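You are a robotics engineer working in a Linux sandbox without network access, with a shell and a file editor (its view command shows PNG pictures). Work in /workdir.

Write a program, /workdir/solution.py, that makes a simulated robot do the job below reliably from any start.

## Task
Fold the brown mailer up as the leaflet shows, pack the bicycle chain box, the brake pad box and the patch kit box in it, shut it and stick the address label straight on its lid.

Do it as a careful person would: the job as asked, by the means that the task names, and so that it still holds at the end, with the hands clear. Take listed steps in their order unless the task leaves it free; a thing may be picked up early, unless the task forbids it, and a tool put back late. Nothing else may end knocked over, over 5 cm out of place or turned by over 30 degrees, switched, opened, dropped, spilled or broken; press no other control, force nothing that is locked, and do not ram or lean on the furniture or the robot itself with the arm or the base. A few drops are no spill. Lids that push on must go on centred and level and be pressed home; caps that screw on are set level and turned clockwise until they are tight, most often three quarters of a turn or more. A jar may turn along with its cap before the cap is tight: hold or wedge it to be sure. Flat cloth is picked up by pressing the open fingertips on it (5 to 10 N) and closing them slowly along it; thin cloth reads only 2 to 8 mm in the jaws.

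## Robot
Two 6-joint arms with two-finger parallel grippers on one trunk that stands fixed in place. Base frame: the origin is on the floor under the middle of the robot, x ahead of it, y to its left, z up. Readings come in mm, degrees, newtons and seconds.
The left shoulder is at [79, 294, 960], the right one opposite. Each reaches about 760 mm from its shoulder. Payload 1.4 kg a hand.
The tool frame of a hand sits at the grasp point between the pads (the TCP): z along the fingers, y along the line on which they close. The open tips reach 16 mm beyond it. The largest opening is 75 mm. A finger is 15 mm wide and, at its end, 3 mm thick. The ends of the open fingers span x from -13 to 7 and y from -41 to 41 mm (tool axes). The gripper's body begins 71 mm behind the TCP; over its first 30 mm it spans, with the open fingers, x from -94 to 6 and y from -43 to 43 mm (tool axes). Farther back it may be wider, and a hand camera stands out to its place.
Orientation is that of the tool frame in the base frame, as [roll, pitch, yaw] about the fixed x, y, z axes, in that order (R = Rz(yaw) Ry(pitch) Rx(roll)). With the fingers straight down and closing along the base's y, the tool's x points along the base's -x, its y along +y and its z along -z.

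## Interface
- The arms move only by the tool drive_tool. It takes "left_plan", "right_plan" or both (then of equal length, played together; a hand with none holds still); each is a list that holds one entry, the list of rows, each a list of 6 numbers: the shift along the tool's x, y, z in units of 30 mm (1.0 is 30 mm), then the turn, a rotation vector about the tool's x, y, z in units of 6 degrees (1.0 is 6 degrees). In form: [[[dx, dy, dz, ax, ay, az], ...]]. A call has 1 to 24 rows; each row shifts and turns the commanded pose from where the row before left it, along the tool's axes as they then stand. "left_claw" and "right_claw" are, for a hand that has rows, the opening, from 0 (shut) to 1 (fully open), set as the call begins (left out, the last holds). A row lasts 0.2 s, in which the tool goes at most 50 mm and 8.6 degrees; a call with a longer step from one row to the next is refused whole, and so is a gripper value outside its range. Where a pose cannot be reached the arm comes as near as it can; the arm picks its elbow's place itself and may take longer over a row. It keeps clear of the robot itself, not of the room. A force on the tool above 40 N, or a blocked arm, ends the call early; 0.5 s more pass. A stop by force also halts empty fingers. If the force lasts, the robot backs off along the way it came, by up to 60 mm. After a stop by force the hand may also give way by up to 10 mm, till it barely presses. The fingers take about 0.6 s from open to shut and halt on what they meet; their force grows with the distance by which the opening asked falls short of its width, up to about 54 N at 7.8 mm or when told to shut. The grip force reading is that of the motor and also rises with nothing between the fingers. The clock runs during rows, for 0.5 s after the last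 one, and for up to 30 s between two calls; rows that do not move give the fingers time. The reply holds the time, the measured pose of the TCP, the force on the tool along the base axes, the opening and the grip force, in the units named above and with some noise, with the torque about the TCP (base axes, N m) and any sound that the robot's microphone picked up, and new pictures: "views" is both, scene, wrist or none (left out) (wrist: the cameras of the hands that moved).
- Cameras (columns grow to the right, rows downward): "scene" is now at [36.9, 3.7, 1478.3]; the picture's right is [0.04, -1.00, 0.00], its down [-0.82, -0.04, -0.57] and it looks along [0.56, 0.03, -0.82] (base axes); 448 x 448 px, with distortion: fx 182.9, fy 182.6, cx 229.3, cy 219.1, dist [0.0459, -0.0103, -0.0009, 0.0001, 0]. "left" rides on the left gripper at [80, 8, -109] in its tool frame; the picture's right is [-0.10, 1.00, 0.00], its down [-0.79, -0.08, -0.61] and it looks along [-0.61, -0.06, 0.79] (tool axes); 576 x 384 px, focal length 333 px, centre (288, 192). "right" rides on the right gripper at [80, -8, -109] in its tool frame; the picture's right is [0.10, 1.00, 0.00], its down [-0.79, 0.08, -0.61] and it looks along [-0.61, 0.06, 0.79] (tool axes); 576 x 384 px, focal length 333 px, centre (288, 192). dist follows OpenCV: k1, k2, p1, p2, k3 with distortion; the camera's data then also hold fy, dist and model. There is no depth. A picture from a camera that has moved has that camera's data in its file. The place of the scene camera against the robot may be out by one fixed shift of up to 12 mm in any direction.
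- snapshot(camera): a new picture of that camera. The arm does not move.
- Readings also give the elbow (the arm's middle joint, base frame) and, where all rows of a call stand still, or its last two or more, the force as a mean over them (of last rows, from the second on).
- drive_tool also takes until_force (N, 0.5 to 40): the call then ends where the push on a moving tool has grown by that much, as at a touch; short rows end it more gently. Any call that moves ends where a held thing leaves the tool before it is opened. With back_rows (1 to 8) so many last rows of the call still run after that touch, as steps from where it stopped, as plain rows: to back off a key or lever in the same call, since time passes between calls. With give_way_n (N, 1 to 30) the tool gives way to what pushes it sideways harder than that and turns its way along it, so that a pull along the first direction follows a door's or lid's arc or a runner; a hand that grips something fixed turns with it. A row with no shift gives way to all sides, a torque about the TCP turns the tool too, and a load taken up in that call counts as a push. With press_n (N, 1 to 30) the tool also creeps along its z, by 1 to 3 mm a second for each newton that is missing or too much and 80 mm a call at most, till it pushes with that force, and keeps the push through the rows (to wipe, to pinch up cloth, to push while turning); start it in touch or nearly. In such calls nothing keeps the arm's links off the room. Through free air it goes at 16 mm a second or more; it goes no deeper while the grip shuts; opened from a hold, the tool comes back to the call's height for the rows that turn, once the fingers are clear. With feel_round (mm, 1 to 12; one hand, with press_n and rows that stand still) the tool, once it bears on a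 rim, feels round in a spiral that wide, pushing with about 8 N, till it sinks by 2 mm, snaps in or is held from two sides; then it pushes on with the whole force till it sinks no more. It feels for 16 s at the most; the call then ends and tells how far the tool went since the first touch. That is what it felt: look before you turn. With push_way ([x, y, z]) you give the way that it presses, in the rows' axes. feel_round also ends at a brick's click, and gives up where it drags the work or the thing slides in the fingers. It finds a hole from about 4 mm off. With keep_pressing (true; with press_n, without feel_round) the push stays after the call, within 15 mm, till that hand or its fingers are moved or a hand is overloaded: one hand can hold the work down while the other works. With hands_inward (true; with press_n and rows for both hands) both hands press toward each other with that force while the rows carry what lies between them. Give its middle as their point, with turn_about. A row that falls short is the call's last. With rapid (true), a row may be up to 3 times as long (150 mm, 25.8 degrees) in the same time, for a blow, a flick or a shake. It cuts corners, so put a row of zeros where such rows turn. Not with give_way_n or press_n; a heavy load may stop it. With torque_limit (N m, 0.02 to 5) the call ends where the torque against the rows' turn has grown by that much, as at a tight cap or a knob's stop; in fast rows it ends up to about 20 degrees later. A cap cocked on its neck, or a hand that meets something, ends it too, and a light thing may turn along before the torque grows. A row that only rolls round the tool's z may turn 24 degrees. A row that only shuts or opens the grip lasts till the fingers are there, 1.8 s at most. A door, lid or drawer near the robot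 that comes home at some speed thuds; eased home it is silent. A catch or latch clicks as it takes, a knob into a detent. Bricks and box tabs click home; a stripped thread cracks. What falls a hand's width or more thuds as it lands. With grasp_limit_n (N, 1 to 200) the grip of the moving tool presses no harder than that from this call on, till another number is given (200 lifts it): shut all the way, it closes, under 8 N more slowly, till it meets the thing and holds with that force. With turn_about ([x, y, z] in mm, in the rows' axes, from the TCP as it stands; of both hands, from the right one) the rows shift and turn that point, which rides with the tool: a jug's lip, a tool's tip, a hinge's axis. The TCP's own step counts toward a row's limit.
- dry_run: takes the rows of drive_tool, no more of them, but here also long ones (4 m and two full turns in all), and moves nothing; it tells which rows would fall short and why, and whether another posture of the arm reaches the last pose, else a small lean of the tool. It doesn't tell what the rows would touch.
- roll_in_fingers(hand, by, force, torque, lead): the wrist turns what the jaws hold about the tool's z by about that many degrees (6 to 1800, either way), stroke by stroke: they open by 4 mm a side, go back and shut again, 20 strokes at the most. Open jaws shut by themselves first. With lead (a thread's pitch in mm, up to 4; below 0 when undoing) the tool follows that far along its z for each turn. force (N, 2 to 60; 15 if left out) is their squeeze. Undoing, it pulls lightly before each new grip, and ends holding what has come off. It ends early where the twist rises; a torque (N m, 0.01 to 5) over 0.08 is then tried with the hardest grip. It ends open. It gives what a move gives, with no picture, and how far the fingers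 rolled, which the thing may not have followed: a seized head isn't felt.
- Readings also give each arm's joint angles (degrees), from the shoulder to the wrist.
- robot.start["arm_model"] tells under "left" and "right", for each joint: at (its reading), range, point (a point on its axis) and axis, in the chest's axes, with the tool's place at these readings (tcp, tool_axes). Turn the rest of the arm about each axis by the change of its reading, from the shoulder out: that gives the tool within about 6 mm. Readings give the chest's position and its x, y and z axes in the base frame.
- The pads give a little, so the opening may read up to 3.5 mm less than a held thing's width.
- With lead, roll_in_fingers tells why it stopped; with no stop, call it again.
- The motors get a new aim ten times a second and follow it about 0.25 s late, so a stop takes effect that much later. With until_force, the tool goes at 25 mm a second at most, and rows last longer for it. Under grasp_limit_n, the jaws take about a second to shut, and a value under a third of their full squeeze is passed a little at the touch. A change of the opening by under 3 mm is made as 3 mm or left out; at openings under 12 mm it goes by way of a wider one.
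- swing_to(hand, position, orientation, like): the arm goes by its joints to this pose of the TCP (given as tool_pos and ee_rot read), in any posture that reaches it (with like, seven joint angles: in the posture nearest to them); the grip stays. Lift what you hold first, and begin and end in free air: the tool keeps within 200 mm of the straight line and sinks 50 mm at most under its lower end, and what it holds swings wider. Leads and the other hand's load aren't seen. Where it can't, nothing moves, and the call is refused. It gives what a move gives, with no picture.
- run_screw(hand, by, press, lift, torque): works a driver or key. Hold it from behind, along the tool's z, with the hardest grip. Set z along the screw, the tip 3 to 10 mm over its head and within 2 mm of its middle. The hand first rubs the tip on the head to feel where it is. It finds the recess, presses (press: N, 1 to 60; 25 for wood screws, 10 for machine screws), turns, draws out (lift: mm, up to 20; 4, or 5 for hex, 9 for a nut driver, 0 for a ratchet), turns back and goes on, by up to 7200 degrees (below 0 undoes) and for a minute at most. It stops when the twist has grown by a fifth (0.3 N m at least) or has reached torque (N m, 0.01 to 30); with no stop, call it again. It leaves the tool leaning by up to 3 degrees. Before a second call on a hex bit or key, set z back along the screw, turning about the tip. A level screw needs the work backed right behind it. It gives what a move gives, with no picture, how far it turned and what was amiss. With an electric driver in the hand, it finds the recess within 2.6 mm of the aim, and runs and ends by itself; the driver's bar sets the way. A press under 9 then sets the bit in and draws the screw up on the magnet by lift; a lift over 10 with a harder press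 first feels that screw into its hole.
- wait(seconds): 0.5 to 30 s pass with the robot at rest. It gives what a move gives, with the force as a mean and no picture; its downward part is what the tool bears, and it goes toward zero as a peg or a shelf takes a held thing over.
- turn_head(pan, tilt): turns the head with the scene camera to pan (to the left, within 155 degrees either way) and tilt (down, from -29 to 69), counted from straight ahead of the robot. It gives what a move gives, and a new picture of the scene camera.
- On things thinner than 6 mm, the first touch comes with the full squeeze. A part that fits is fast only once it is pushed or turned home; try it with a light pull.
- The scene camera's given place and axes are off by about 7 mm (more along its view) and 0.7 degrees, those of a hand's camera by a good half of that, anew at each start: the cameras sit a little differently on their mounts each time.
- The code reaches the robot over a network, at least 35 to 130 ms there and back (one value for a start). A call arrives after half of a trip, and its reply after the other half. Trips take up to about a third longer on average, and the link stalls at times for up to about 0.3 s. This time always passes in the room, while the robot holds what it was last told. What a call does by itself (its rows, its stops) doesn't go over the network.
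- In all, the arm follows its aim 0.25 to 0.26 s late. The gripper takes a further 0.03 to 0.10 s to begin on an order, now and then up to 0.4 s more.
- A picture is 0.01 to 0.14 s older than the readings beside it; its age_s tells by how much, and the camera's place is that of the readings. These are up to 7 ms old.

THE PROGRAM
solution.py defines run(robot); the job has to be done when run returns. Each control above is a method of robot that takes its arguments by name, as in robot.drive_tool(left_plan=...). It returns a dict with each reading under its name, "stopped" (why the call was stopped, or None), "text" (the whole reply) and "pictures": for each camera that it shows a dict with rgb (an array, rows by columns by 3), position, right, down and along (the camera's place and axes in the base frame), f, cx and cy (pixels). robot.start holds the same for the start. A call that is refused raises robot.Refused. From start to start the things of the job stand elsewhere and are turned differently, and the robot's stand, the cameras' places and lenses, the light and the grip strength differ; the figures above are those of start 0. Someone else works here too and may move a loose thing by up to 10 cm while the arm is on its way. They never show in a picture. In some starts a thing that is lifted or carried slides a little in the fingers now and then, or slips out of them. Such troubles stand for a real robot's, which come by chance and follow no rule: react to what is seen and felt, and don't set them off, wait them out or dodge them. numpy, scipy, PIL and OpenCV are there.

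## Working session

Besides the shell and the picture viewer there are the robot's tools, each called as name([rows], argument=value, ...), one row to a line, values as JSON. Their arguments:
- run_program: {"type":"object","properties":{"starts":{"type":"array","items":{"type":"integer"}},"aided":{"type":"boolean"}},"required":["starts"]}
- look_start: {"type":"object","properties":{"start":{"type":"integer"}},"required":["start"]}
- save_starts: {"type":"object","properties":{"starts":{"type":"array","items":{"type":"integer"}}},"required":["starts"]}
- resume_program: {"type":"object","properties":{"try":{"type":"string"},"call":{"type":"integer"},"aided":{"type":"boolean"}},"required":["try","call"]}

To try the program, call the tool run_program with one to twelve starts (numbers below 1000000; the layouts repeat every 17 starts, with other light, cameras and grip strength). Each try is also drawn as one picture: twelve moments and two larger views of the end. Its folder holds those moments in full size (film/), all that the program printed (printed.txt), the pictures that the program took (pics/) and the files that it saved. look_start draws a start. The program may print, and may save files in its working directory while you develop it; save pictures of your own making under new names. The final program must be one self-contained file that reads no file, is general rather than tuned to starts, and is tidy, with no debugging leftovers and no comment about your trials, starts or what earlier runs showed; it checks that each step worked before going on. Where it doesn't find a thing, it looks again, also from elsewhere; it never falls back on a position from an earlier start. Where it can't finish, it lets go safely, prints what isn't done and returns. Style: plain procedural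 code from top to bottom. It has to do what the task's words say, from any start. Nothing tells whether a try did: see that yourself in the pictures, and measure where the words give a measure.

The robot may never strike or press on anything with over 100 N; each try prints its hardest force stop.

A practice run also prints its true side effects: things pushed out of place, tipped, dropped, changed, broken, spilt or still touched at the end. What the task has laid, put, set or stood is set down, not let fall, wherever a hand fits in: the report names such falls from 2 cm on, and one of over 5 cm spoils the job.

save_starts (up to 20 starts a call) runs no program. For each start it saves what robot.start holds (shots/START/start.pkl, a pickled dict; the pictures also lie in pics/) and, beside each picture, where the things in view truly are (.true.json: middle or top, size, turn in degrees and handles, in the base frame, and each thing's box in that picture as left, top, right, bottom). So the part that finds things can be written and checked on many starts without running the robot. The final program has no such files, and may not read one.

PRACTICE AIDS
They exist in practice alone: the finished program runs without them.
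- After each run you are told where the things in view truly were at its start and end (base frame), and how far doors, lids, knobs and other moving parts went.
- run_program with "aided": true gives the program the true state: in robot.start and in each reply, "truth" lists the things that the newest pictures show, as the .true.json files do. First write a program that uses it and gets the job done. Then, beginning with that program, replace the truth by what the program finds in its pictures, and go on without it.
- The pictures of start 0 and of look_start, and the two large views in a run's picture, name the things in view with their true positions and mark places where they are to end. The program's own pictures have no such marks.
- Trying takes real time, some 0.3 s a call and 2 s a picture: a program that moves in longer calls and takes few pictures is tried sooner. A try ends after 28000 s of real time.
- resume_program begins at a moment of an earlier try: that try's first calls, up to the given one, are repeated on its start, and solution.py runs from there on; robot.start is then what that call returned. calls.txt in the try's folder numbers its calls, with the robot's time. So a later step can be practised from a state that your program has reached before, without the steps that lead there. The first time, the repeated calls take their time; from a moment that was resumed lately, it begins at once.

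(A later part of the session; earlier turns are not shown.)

```bash
cd /workdir; wc -l dev/*.py | tail -50
```

```text
   48 dev/base.py
  225 dev/core.py
   29 dev/e1.py
   19 dev/e10.py
   32 dev/e11.py
   33 dev/e12.py
   20 dev/e13.py
   21 dev/e14.py
   16 dev/e15.py
   19 dev/e16.py
   19 dev/e17.py
    7 dev/e18.py
   18 dev/e19.py
   22 dev/e2.py
   17 dev/e20.py
   21 dev/e21.py
    8 dev/e22.py
    8 dev/e23.py
    5 dev/e24.py
    6 dev/e25.py
    5 dev/e26.py
    3 dev/e27.py
    8 dev/e28.py
   14 dev/e29.py
   19 dev/e3.py
    6 dev/e30.py
    8 dev/e31.py
    9 dev/e32.py
   11 dev/e33.py
   12 dev/e34.py
   35 dev/e4.py
   27 dev/e5.py
   15 dev/e6.py
   30 dev/e7.py
   38 dev/e8.py
   28 dev/e9.py
   18 dev/kin.py
   22 dev/log.py
   23 dev/mailer.py
   98 dev/plan.py
   15 dev/sheet.py
   63 dev/skills.py
  145 dev/steps.py
   79 dev/vis.py
 1324 total
```

```bash
cd /workdir; cat dev/core.py dev/mailer.py dev/skills.py
```

```text
TABLE = 750.; CARD = 3.
HANDS = ('left', 'right')
SIDE = {'left': 1, 'right': -1}
S = {}
def unit(v): v = np.asarray(v, float); return v/np.linalg.norm(v)
def rv(R): return Rot.from_matrix(R).as_rotvec()
def ex(w): return Rot.from_rotvec(w).as_matrix()
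def P(*a): print(*a, file=S['out'], flush=True)
def begin(robot):
    S.update(robot=robot, read=robot.start, cal={h: np.zeros(15) for h in HANDS}, views=[], tips={h: [] for h in HANDS}, out=open('out.txt', 'w'))
    S['cmd'] = {h: read_pose(h) for h in HANDS}
def read_pose(h): return np.array(S['read'][h+'_tool_pos'], float), mat(S['read'][h+'_ee_rot'])
def shifted(h, p, R, off):
    q = ik(h, p, R)
    if q is None: q = q6(S['read'], h); p0, R0 = fk(h, q); p1, R1 = fk(h, q+off); return p+p1-p0, R1@R0.T@R
    return fk(h, q+off)
def pose(h):
    q = q6(S['read'], h); p0, R0 = fk(h, q); p1, R1 = fk(h, q+S['cal'][h][:6]); p, R = read_pose(h)
    return p+p1-p0+S['cal'][h][12:], R1@R0.T@R
def to_cmd(h, p, R): return shifted(h, p-S['cal'][h][12:], R, -S['cal'][h][:6])
def aim(h): p, R = shifted(h, *S['cmd'][h], S['cal'][h][:6]); return p+S['cal'][h][12:], R
def camera(h, p, R, cal):
    return R@MOUNT[h][1]@ex(np.radians(cal[9:12])), p+R@(MOUNT[h][0]+cal[6:9])
def note(r):
    if 'time' in r: S['read'] = r
    return r
def swing(h, p, R):
    pc, Rc = to_cmd(h, np.array(p, float), R)
    r = note(S['robot'].swing_to(hand=h, position=pc.tolist(), orientation=eul(Rc)))
    S['cmd'][h] = read_pose(h) if r['stopped'] else (pc, Rc)
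    if r['stopped']: P('STOP', r['stopped'])
    return r
def between(a, b, t): return a[0]+(b[0]-a[0])*t, a[1]@ex(rv(a[1].T@b[1])*t)
def drive(cmds, claw=None, **kw):
    """cmds: hand -> list of commanded poses, one a row"""
    n = max(len(c) for c in cmds.values()); last = {k: kw.pop(k) for k in ('views',) if k in kw}
    for i in range(0, n, 24):
        args = dict(kw); ends = {}
        for h, c in cmds.items():
            c = (c+[c[-1]]*n)[i:min(n, i+24)]; rows = []; p, R = S['cmd'][h]
            for p1, R1 in c:
                rows.append(np.r_[R.T@(p1-p)/30, np.degrees(rv(R.T@R1))/6].tolist()); p, R = p1, R1
            args[h+'_plan'] = [rows]; ends[h] = (p, R)
            if claw and h in claw and i == 0: args[h+'_claw'] = float(np.clip(claw[h]/75, 0, 1))
        if i+24 >= n: args.update(last)
        r = note(S['robot'].drive_tool(**args)); S['cmd'].update(ends); sound(r)
        if 'short' in r['text']: P('SHORT', [l[-60:] for l in r['text'].split('\n') if 'short' in l])
        if r['stopped']:
            P('STOP', r['stopped'][:70])
            for h in cmds: S['cmd'][h] = read_pose(h)
            break
    return r
def go(paths, step=25., turn=7., claw=None, rest=0, **kw):
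    """paths: hand -> list of true poses; hands pass their waypoints together"""
    n = max(len(w) for w in paths.values()); out = {h: [] for h in paths}; cur = {h: aim(h) for h in paths}
    for i in range(n):
        nxt = {h: (np.array(w[min(i, len(w)-1)][0], float), w[min(i, len(w)-1)][1]) for h, w in paths.items()}
        k = int(np.ceil(max(max(np.linalg.norm(nxt[h][0]-cur[h][0])/step, np.degrees(np.linalg.norm(rv(cur[h][1].T@nxt[h][1])))/turn, 1e-6) for h in paths)))
        for h in paths: out[h] += [to_cmd(h, *between(cur[h], nxt[h], (j+1)/k)) for j in range(k)]
        cur = nxt
    for h in paths: out[h] += [out[h][-1]]*rest
    return drive(out, claw, **kw)
def grip(claw, rows=2, **kw): return drive({h: [S['cmd'][h]]*rows for h in claw}, claw, **kw)
def settle(goals, tol=0.8, tries=3):
    for _ in range(tries):
        todo = {}
        for h, (p, R) in goals.items():
            pm, Rm = pose(h); pa, Ra = aim(h)
            if np.linalg.norm(p-pm) > tol: todo[h] = [(pa+(p-pm), R@Rm.T@Ra)]
        if not todo: break
        go(todo)
def photo(h): 
    r = S['robot'].snapshot(camera=h); S['truth'] = r.get('truth')
    S.setdefault('known', {}).update({''.join(w[0] for w in t['name'].split()[2:]): t['now'] for t in S['truth'] or [] if 'now' in t and t['name'].startswith('brown')})
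    return r['pictures'][h]
def box_frame(b=None):
    b = S['box'] if b is None else b
    return rz(b[2]), np.array([b[0], b[1], TABLE+CARD])
def W(x, y, z=0.):
    Rm, tm = box_frame(); return Rm@np.array([x, y, z-CARD], float)+tm
def survey(h, pic=None):
    pic = photo(h) if pic is None else pic; t = find_tips(pic, h, S['read'][h+'_width'])
    if t is not None: S['tips'][h].append((S['read'][h+'_width'], t, pic))
    R, c = camera(h, *pose(h), S['cal'][h]); Rm, tm = box_frame(); f = fit_flat(pic, R, c, Rm, tm)
    if f is None or len(f[2]) < 60: P('no fit'); return False
    q = q6(S['read'], h); p0, R0 = fk(h, q); p, Rr = read_pose(h)
    T = np.eye(6); T[3:, 3:] = Rm.T
    cov = T@f[7]@T.T+np.diag([np.radians(.15)**2]*3+[.6**2]*3)
    S['views'].append(dict(h=h, q=q, dp=p-p0, dR=R0.T@Rr, R=Rm.T@f[0], c=Rm.T@(f[1]-tm), white=np.linalg.inv(np.linalg.cholesky(cov)), lay=S['lay']))
    P('view', h, len(f[2]), np.round(np.median(abs(f[2])), 2), t is not None)
    return True
def calibrate():
    lays = sorted({v['lay'] for v in S['views']}); S['lays'][S['lay']] = S['box']
    sig = np.array([.5, .5, .5, 2.5, 2.5, 2.5, 3, 3, 3, .35, .35, .35, 5, 5, 4])
    def res(x):
        cal = {'left': x[:15], 'right': x[15:30]}; out = [x[:30]/np.tile(sig, 2)]
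        for v in S['views']:
            h = v['h']; i = 30+3*lays.index(v['lay']); Rm, tm = box_frame(x[i:i+3])
            p, R = fk(h, v['q']+cal[h][:6]); Rc, c = camera(h, p+v['dp']+cal[h][12:], R@v['dR'], cal[h])
            out.append(v['white']@np.r_[rv(v['R'].T@Rm.T@Rc), Rm.T@(c-tm)-v['c']])
        for h in HANDS:
            Rc, c = camera(h, np.zeros(3), np.eye(3), cal[h])
            for w, t, pic in S['tips'][h]: out.append((project(pic, Rc, c, tip_points(w))-t).ravel()/.6)
        return np.concatenate(out)
    s = least_squares(res, np.concatenate([S['cal']['left'], S['cal']['right']]+[S['lays'][k] for k in lays]), loss='soft_l1', f_scale=2)
    S['cal'] = {'left': s.x[:15], 'right': s.x[15:30]}
    for i, k in enumerate(lays): S['lays'][k] = s.x[30+3*i:33+3*i]
    S['box'] = S['lays'][S['lay']]
    P('cal', s.x[:15], s.x[15:30], S['box'], 'rms', np.round(np.sqrt(np.mean(s.fun**2)), 2))
def hand_R(z, y):
    z = unit(z); y = unit(np.array(y, float)-z*(np.array(y, float)@z)); return np.array([np.cross(y, z), y, z]).T
def view_pose(h, target, yaw, pitch, roll, dist):
    s = SIDE[h]; R = rz(-s*yaw)@ry(-pitch)@rx(s*roll)@DOWN
    return np.array(target)-R@unit([-0.42, 0, 0.9])*dist-R@MOUNT[h][0], R
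PARK = {'left': (np.array([230., 300, 960]), rz(-30)@DOWN), 'right': (np.array([230., -300, 960]), rz(30)@DOWN)}
def survey_all():
    for h in HANDS:
        for k, (yaw, pitch, roll, dist) in enumerate([(0, 5, 0, 350), (75, 5, 0, 330), (10, 15, -30, 330), (45, 25, 15, 320)]):
            for extra in (0, 5, 10, 15, 20, 25):
                p, R = view_pose(h, W(0, 15), yaw, pitch+extra, roll, dist)
                if margin(h, p, R) > 5: break
            p[2] = max(p[2], 860)
            swing(h, p, R); grip({h: 75 if k in (0, 3) else 0}, 3); survey(h)
        calibrate(); swing(h, *PARK[h])
def truth(names=None, cam='scene'):
    r = S['robot'].snapshot(camera=cam); T = r.get('truth') or []
    return ' '.join('%s=%s' % (''.join(w[0] for w in t['name'].split()[2:]), round(t['now'])) if 'now' in t else 'BOX%s %s t%s' % (t['centre'], t['yaw'], t['tilt']) for t in T if t['name'].startswith('brown mailer') and 'centre' in t)
def restore(robot, path):
    begin(robot); S.update(pickle.load(open(path, 'rb'))); S['read'] = robot.start
def keep(name):
    pickle.dump({k: v for k, v in S.items() if k not in ('robot', 'out')}, open(name+'.pkl', 'wb')); P('KEEP', name, S.get('base', 0)+len(S['robot'].log)-1)
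def M(p): Rm, tm = box_frame(); return Rm.T@(np.array(p)-tm)+[0, 0, CARD]
def BR(): return rz(S['box'][2])
def TIP(w=0, s=0): return np.array([0., s*(w/2+1.7), 16.])
def place(pt, R, tip=TIP()): return W(*pt)-R@tip, R
def where(h, tip=TIP()): p, R = pose(h); return M(p+R@tip)
def HR(h, yaw=0, pitch=0, roll=0):
    """yaw 0: body toward the lid, jaws across; yaw>0 body turns to the far side; pitch>0 fingers lean to the body's side; roll>0 fingers lean to the far side"""
    s = SIDE[h]; return BR()@rz(90-s*yaw)@ry(-pitch)@rx(-s*roll)@DOWN
def put(h, pt, R, tip=TIP()): return place((-SIDE[h]*pt[0], pt[1], pt[2]), R, tip)
def got(h, tip=TIP()): return where(h, tip)*[-SIDE[h], 1, 1]
def other(h): return 'right' if h == 'left' else 'left'
def capsules(h, p, R):
    q = ik(h, p, R)
    if q is None: return None
    _, _, J, _ = fk(h, q, True); T = lambda *v: p+R@np.array(v, float)
    return [(J[1], J[2], 45), (J[2], J[3], 42), (J[3], J[4], 42), (J[4], T(-44, 0, -110), 36), (T(-78, 26, -86), T(-8, 26, -86), 20), (T(-78, -26, -86), T(-8, -26, -86), 20),
            (T(0, 0, 5), T(-25, 0, -60), 10), (T(-20, 0, -112), T(80, 0, -112), 16)]
def beads(caps):
    t = np.linspace(0, 1, 9)[:, None]
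    return np.vstack([a+(b-a)*t for a, b, r in caps]), np.repeat([r for a, b, r in caps], 9)
def gap(A, B):
    a, ra = beads(capsules('left', *A)); b, rb = beads(capsules('right', *B))
    return (np.linalg.norm(a[:, None]-b, axis=2)-ra[:, None]-rb).min()
STIFF = np.array([80, 80, 80, 10.5, 10.5, 10.5]); STICK = np.array([.2, .3, .2, .3, .3, .3])
def pushing(h, pR, F, tip=TIP()):
    """the aim that makes the tip, resting at this pose, push with F"""
    p, R = pR; q = ik(h, p, R); _, _, J, A = fk(h, q, True)
    dq = np.degrees(np.einsum('ij,ij->i', A, np.cross((p+R@tip-J)/1000, F))/STIFF)
    return fk(h, q+dq+STICK*np.tanh(dq/.2))
def angles(T, only=None):
    d = {''.join(w[0] for w in t['name'].split()[2:]): round(t['now']) for t in T or [] if t['name'].startswith('brown mailer') and 'now' in t}
    b = [t for t in T or [] if t['name'] == 'brown mailer']
    return ' '.join('%s=%d' % (k, v) for k, v in sorted(d.items()) if (abs(v) > 3 if only is None else k in only))+(' B%s %d t%d' % (np.array(b[0]['centre']).astype(int), b[0]['yaw'], b[0]['tilt']) if b else '')
def seen(h, tip):
    pic = photo(h); p, R = pose(h); Rc, c = camera(h, p, R, S['cal'][h]); f = fit_flat(pic, Rc, c, *box_frame())
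    if f is None: return None
    Rt = f[0]@(R.T@Rc).T; return M(f[1]-Rt@(R.T@(c-p))+Rt@tip)*[-SIDE[h], 1, 1]
def hold(h, pt, o, force=20., up=50):
    R = HR(h, *o); hp = put(h, pt, R)
    go({h: [put(h, (pt[0], pt[1], pt[2]+up), R)]}, claw={h: 0})
    go({h: [put(h, (pt[0], pt[1], pt[2]+8), R), hp, pushing(h, hp, [0, 0, -force])]}, step=8, rest=1); S['held', h] = (pt, R)
def unhold(h, up=50):
    pt, R = S['held', h]; go({h: [put(h, pt, R), put(h, (pt[0], pt[1], pt[2]+up), R)]}, step=12)
def retruth(cam):
    photo(cam); b = [t for t in S['truth'] if t['name'] == 'brown mailer']
    if b: S['box'] = np.array([b[0]['centre'][0], b[0]['centre'][1], b[0]['yaw']])+S['gauge']
    P('box', S['box'], angles(S['truth']))
def MIR(h): return np.diag([-SIDE[h], 1., 1])
def hand(h, z, x):
    """orientation from the fingers' direction and the camera's side, in the hand's mirrored mailer frame"""
    z = unit(BR()@MIR(h)@np.array(z, float)); x = BR()@MIR(h)@np.array(x, float); x = unit(x-z*(x@z))
    return np.array([x, np.cross(z, x), z]).T
def vec(h, v): return BR()@MIR(h)@np.array(v, float)
def finger(h, R, w, side): return TIP(w, np.sign(R[:, 1]@vec(h, side)))
def force(h): return MIR(h)@BR().T@-np.array(S['read'][h+'_wrist_force'])
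def C(a): return math.cos(math.radians(a))
def Sn(a): return math.sin(math.radians(a))
def again(robot, run, call):
    begin(robot); S.update(pickle.loads(pickle.load(open('/workdir/runs/%s/states.pkl' % run, 'rb'))[call])); S['base'] = call
    if 'time' in robot.start: S['read'] = robot.start
def mark(name): P('MARK', name, S.get('base', 0)+len(S['robot'].log)-1)
def true(key):
    return S['known'][key]
def lag(h):
    """how far the joints trail their command, degrees"""
    return ik(h, *S['cmd'][h])-ik(h, *read_pose(h))
def led(h, pR, d):
    q = ik(h, *pR)
    if q is None: raise RuntimeError('out of reach %s %s' % (h, M(pR[0])))
    return fk(h, q+d)
def track(h, poses, gain=1., most=(4, 6, 5, 16, 14, 8), limit=16., **kw):
    """follows the poses one by one, leading the command by the lag that the load causes"""
    for pR in poses:
        k = gain*min(1, limit/(np.linalg.norm(S['read'][h+'_wrist_force'])+1e-9))
        r = go({h: [led(h, pR, np.clip(lag(h)*k, -np.array(most), most))]}, **kw)
        if r['stopped']: break
    return r
def relax(h):
    """takes the command back to where the hand is, so that it does not jump when it lets go"""
    go({h: [pose(h)]}, step=10, rest=1)
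def setup(robot):
    begin(robot); m = [t for t in robot.start['truth'] if t['name'] == 'brown mailer'][0]; b = np.array([m['centre'][0], m['centre'][1], m['yaw']])
    S['box'] = b.copy(); S['lay'] = 0; S['lays'] = {}
    for h in HANDS: swing(h, *PARK[h])
    survey_all(); S['gauge'] = S['box']-b; mark('cal')
def tbox(cam):
    photo(cam); b = [t for t in S['truth'] if t['name'] == 'brown mailer'][0]; return np.array([b['centre'][0], b['centre'][1], b['yaw']])
def leaning(h, yaw, out=0., near=0.):
    """fingers down with the hand's camera toward the robot (yaw 0) or outward (yaw 90), then the hand leans outward and toward the robot"""
    T = ex(np.radians([near, out, 0])); return hand(h, T@[0, 0, -1.], T@[Sn(yaw), -C(yaw), 0])
def full(name):
    T = {}
    for c in ('scene', 'left', 'right'): photo(c); T.update({t['name']: t for t in S['truth']})
    P('FULL', name, angles(list(T.values())))
def mirror(poly): return [(-x, y) for x, y in poly[::-1]]
def both(poly): return poly+mirror(poly)
PANELS = {'base': (None, None, None, both([(88.4, -49.2), (88.4, 49.2)])),
          'fw': ('base', (0, -49.2), (-1, 0), both([(0.1, -93.8), (5, -95.2), (8.7, -99), (10, -104), (85, -104), (85, -49.2)])),
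          'bw': ('base', (0, 49.2), (1, 0), both([(85, 49.2), (85, 104)])),
          'l': ('bw', (0, 104), (1, 0), both([(80, 104), (77, 107), (77, 199)])),
          'tf': ('l', (0, 199), (1, 0), both([(72.8, 199), (72.8, 226), (70.3, 236), (63.3, 244.3), (50, 248.2)]))}
for k, s in (('r', 1), ('l', -1)):
    for name, parent, x, poly in [('fe', 'fw', 85, [(85, -102), (104.4, -101.2), (130, -86), (130, -56.2), (127.5, -52.7), (85, -52.7)]),
                                  ('be', 'bw', 85, [(85, 52.7), (127.5, 52.7), (130, 56.2), (130, 86), (104.4, 101.2), (85, 102)]),
                                  ('lw', 'l', 77, [(77, 107), (80.3, 107), (90.9, 110.1), (102.2, 117.5), (113.8, 132.1), (123.3, 147.6), (123.3, 176.5), (77, 192)]),
                                  ('ow', 'base', 88.4, [(88.4, -50.7), (143.6, -50.7), (143.6, 50.7), (88.4, 50.7)]),
                                  ('wt', k+'ow', 143.6, [(143.6, -46.7), (150.3, -46.5), (150.3, 46.5), (143.6, 46.7)]),
                                  ('iw', k+'wt', 150.3, [(150.3, -46.5), (203.8, -44), (203.8, 44), (150.3, 46.5)])]:
        PANELS[k+name] = (parent, (s*x, 0), (0, -s), poly if s > 0 else mirror(poly))
def frames(ang):
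    """panel -> (R, t) that take flat coordinates (z from the card's middle) to the mailer's frame"""
    F = {'base': (np.eye(3), np.array([0, 0, 1.5]))}
    for name, (parent, pt, axis, poly) in PANELS.items():
        if parent:
            R = rod([axis[0], axis[1], 0], np.radians(ang.get(name, 0))); c = np.array([pt[0], pt[1], 0.]); Rp, tp = F[parent]
            F[name] = (Rp@R, Rp@(c-R@c)+tp)
    return F
U_, Y_, Z_ = np.eye(3)
def st(h, n, t=TIP(), pic=True):
    if pic: photo(h)
    P(n, got(h, t), force(h), angles(S['truth']) if pic else '')
def press(h, pt, R, f, tip=TIP(), up=45):
    go({h: [put(h, np.add(pt, [0, 0, up]), R, tip)]})
    hp = put(h, pt, R, tip)
    go({h: [put(h, np.add(pt, [0, 0, 8]), R, tip), hp, pushing(h, hp, [0, 0, -f], tip)]}, step=8, rest=1); S['held', h] = (pt, R, tip)
def lift(h, up=50):
    pt, R, tip = S['held', h]; go({h: [put(h, pt, R, tip), put(h, np.add(pt, [0, 0, up]), R, tip)]}, step=12)
def drag(h, goal, f=8.):
    start = S['box'].copy(); pt = (0, 0, 3)
    ori = lambda: hand(h, -Z_, (.5, -1, 0))
    swing(h, *put(h, (0, 0, 50), ori())); grip({h: 75}); press(h, pt, ori(), f)
    n = int(max(np.linalg.norm(goal[:2]-start[:2])/15, abs(goal[2]-start[2])/4))+1; lead = np.zeros(3)
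    for s in list(np.linspace(0, 1, n+1)[1:])+[1, 1]:
        S['box'] = start+(goal-start)*s; p, R = put(h, pt, ori())
        go({h: [pushing(h, (p+lead, R), [0, 0, -f])]})
        e = p-pose(h)[0]; lead[:2] += .8*e[:2]
    st(h, 'dragged'); S['held', h] = (pt, ori(), TIP()); lift(h)
def wall_hand(h, d, lam): return hand(h, -(C(lam)*d+Sn(lam)*U_), C(lam)*U_-Sn(lam)*d)
def front_dir(a): return np.array([0, -C(a), Sn(a)])
def back_dir(a): return np.array([0, C(a), Sn(a)])
FRONT = np.array([0, -49.2, 1.5]); BACK = np.array([0, 49.2, 1.5])
def catch(h, at, out, pivot, length, top, back, n=8., side=0., R=None):
    """lifts a flat edge by friction; out: away from the crease"""
    at = np.array(at, float); out = np.array(out, float)
    if R is None: R = hand(h, -out*Sn(6.5)-Z_*C(6.5), np.cross(Z_, out) if out[1] else -Y_); t = finger(h, R, 50, out)
    else: t = finger(h, R, 50, out)+[5, 0, 0]
    way = lambda a: out*C(a)+Z_*Sn(a)
    arc = lambda a, r: put(h, pivot+way(a)*r, R, t)
    push = lambda a, r, n, up: pushing(h, arc(a, r), vec(h, -n*way(a)+up*way(a+90)+side*n*np.cross(Z_, out)), t)
    def radius(): g = got(h, t)-pivot; return np.hypot(g@out, g[2])
    swing(h, *put(h, pivot+out*(length+9)+Z_*50, R, t))
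    go({h: [put(h, pivot+out*(length+9)+Z_*30, R, t)]}, claw={h: 50})
    go({h: [put(h, pivot+out*(length+9)+Z_*6, R, t), push(0, length+9, 0, -2)]}, step=8, rest=1)
    go({h: [push(0, length+2, 1, -2), push(0, length+2, .6*n, -2)]}, step=6, rest=1)
    go({h: [push(0, radius(), n, -2)]}, step=6, rest=1)
    for a in np.arange(top % 8, top+1, 8.): go({h: [push(a, radius(), n, 1.5 if a > 8 else .7)]}, step=5)
    st(h, 'top', t); S['robot'].wait(seconds=2)
    r = radius()
    go({h: [push(top+(back-top)*s, r, n*(1-s), 1.5*(1-s)) for s in (.25, .5, .75, 1)]+[arc(back, r+22)]}, step=6); st(h, 'out', t)
WALLS = {'fw': (FRONT, front_dir), 'bw': (BACK, back_dir)}
def wall_angle(h, key):
    n = MIR(h)@BR().T@pose(h)[1][:, 1]; return math.degrees(math.atan2(n[1]*(1 if key == 'fw' else -1), n[2])) % 180
def on_wall(h, key, u, r, lam, a):
    piv, way = WALLS[key]; e = np.interp(a, [120, 160], [0, -25]); out = C(e)*U_+Sn(e)*way(a+90); d = way(a)
    return put(h, piv+85*U_+(u-85)*out+r*d, hand(h, -(C(lam)*d+Sn(lam)*out), C(lam)*out-Sn(lam)*d))
def turn_wall(h, key, u, r, lam, a0, a1, goal=None, f=4., then=None):
    at_ = lambda a, f: pushing(h, on_wall(h, key, u, r, lam, a), [0, 0, -f])
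    start = S['box'].copy(); goal = start if goal is None else np.array(goal, float); path = []
    for s in np.linspace(0, 1, 11): S['box'] = start+(goal-start)*min(1, 1.6*s); path.append(at_(a0+(a1-a0)*s, f*s*s))
    go({h: path}, turn=5, rest=1); a = a1
    for _ in range(3):
        e = a1-wall_angle(h, key)
        if abs(e) < 1.5: break
        a += e; go({h: [at_(a, f)]}, rest=1)
    st(h, 'top cmd %.0f hand %.1f' % (a, wall_angle(h, key))); S['robot'].wait(seconds=3); rest = .585*a1
    if a1 > 100: full('top')
    then = goal if then is None else np.array(then, float); path = []
    for s in np.linspace(0, 1, 8): S['box'] = goal+(then-goal)*np.clip(2*s-1, 0, 1); path.append(at_(a+(rest+2-a)*min(1, 1.3*s), 0))
    go({h: path}, rest=1); relax(h); st(h, 'back hand %.1f' % wall_angle(h, key))
    grip({h: 30}, 3); p, R = aim(h); go({h: [(p-70*R[:, 2], R)]}); st(h, 'free')
```

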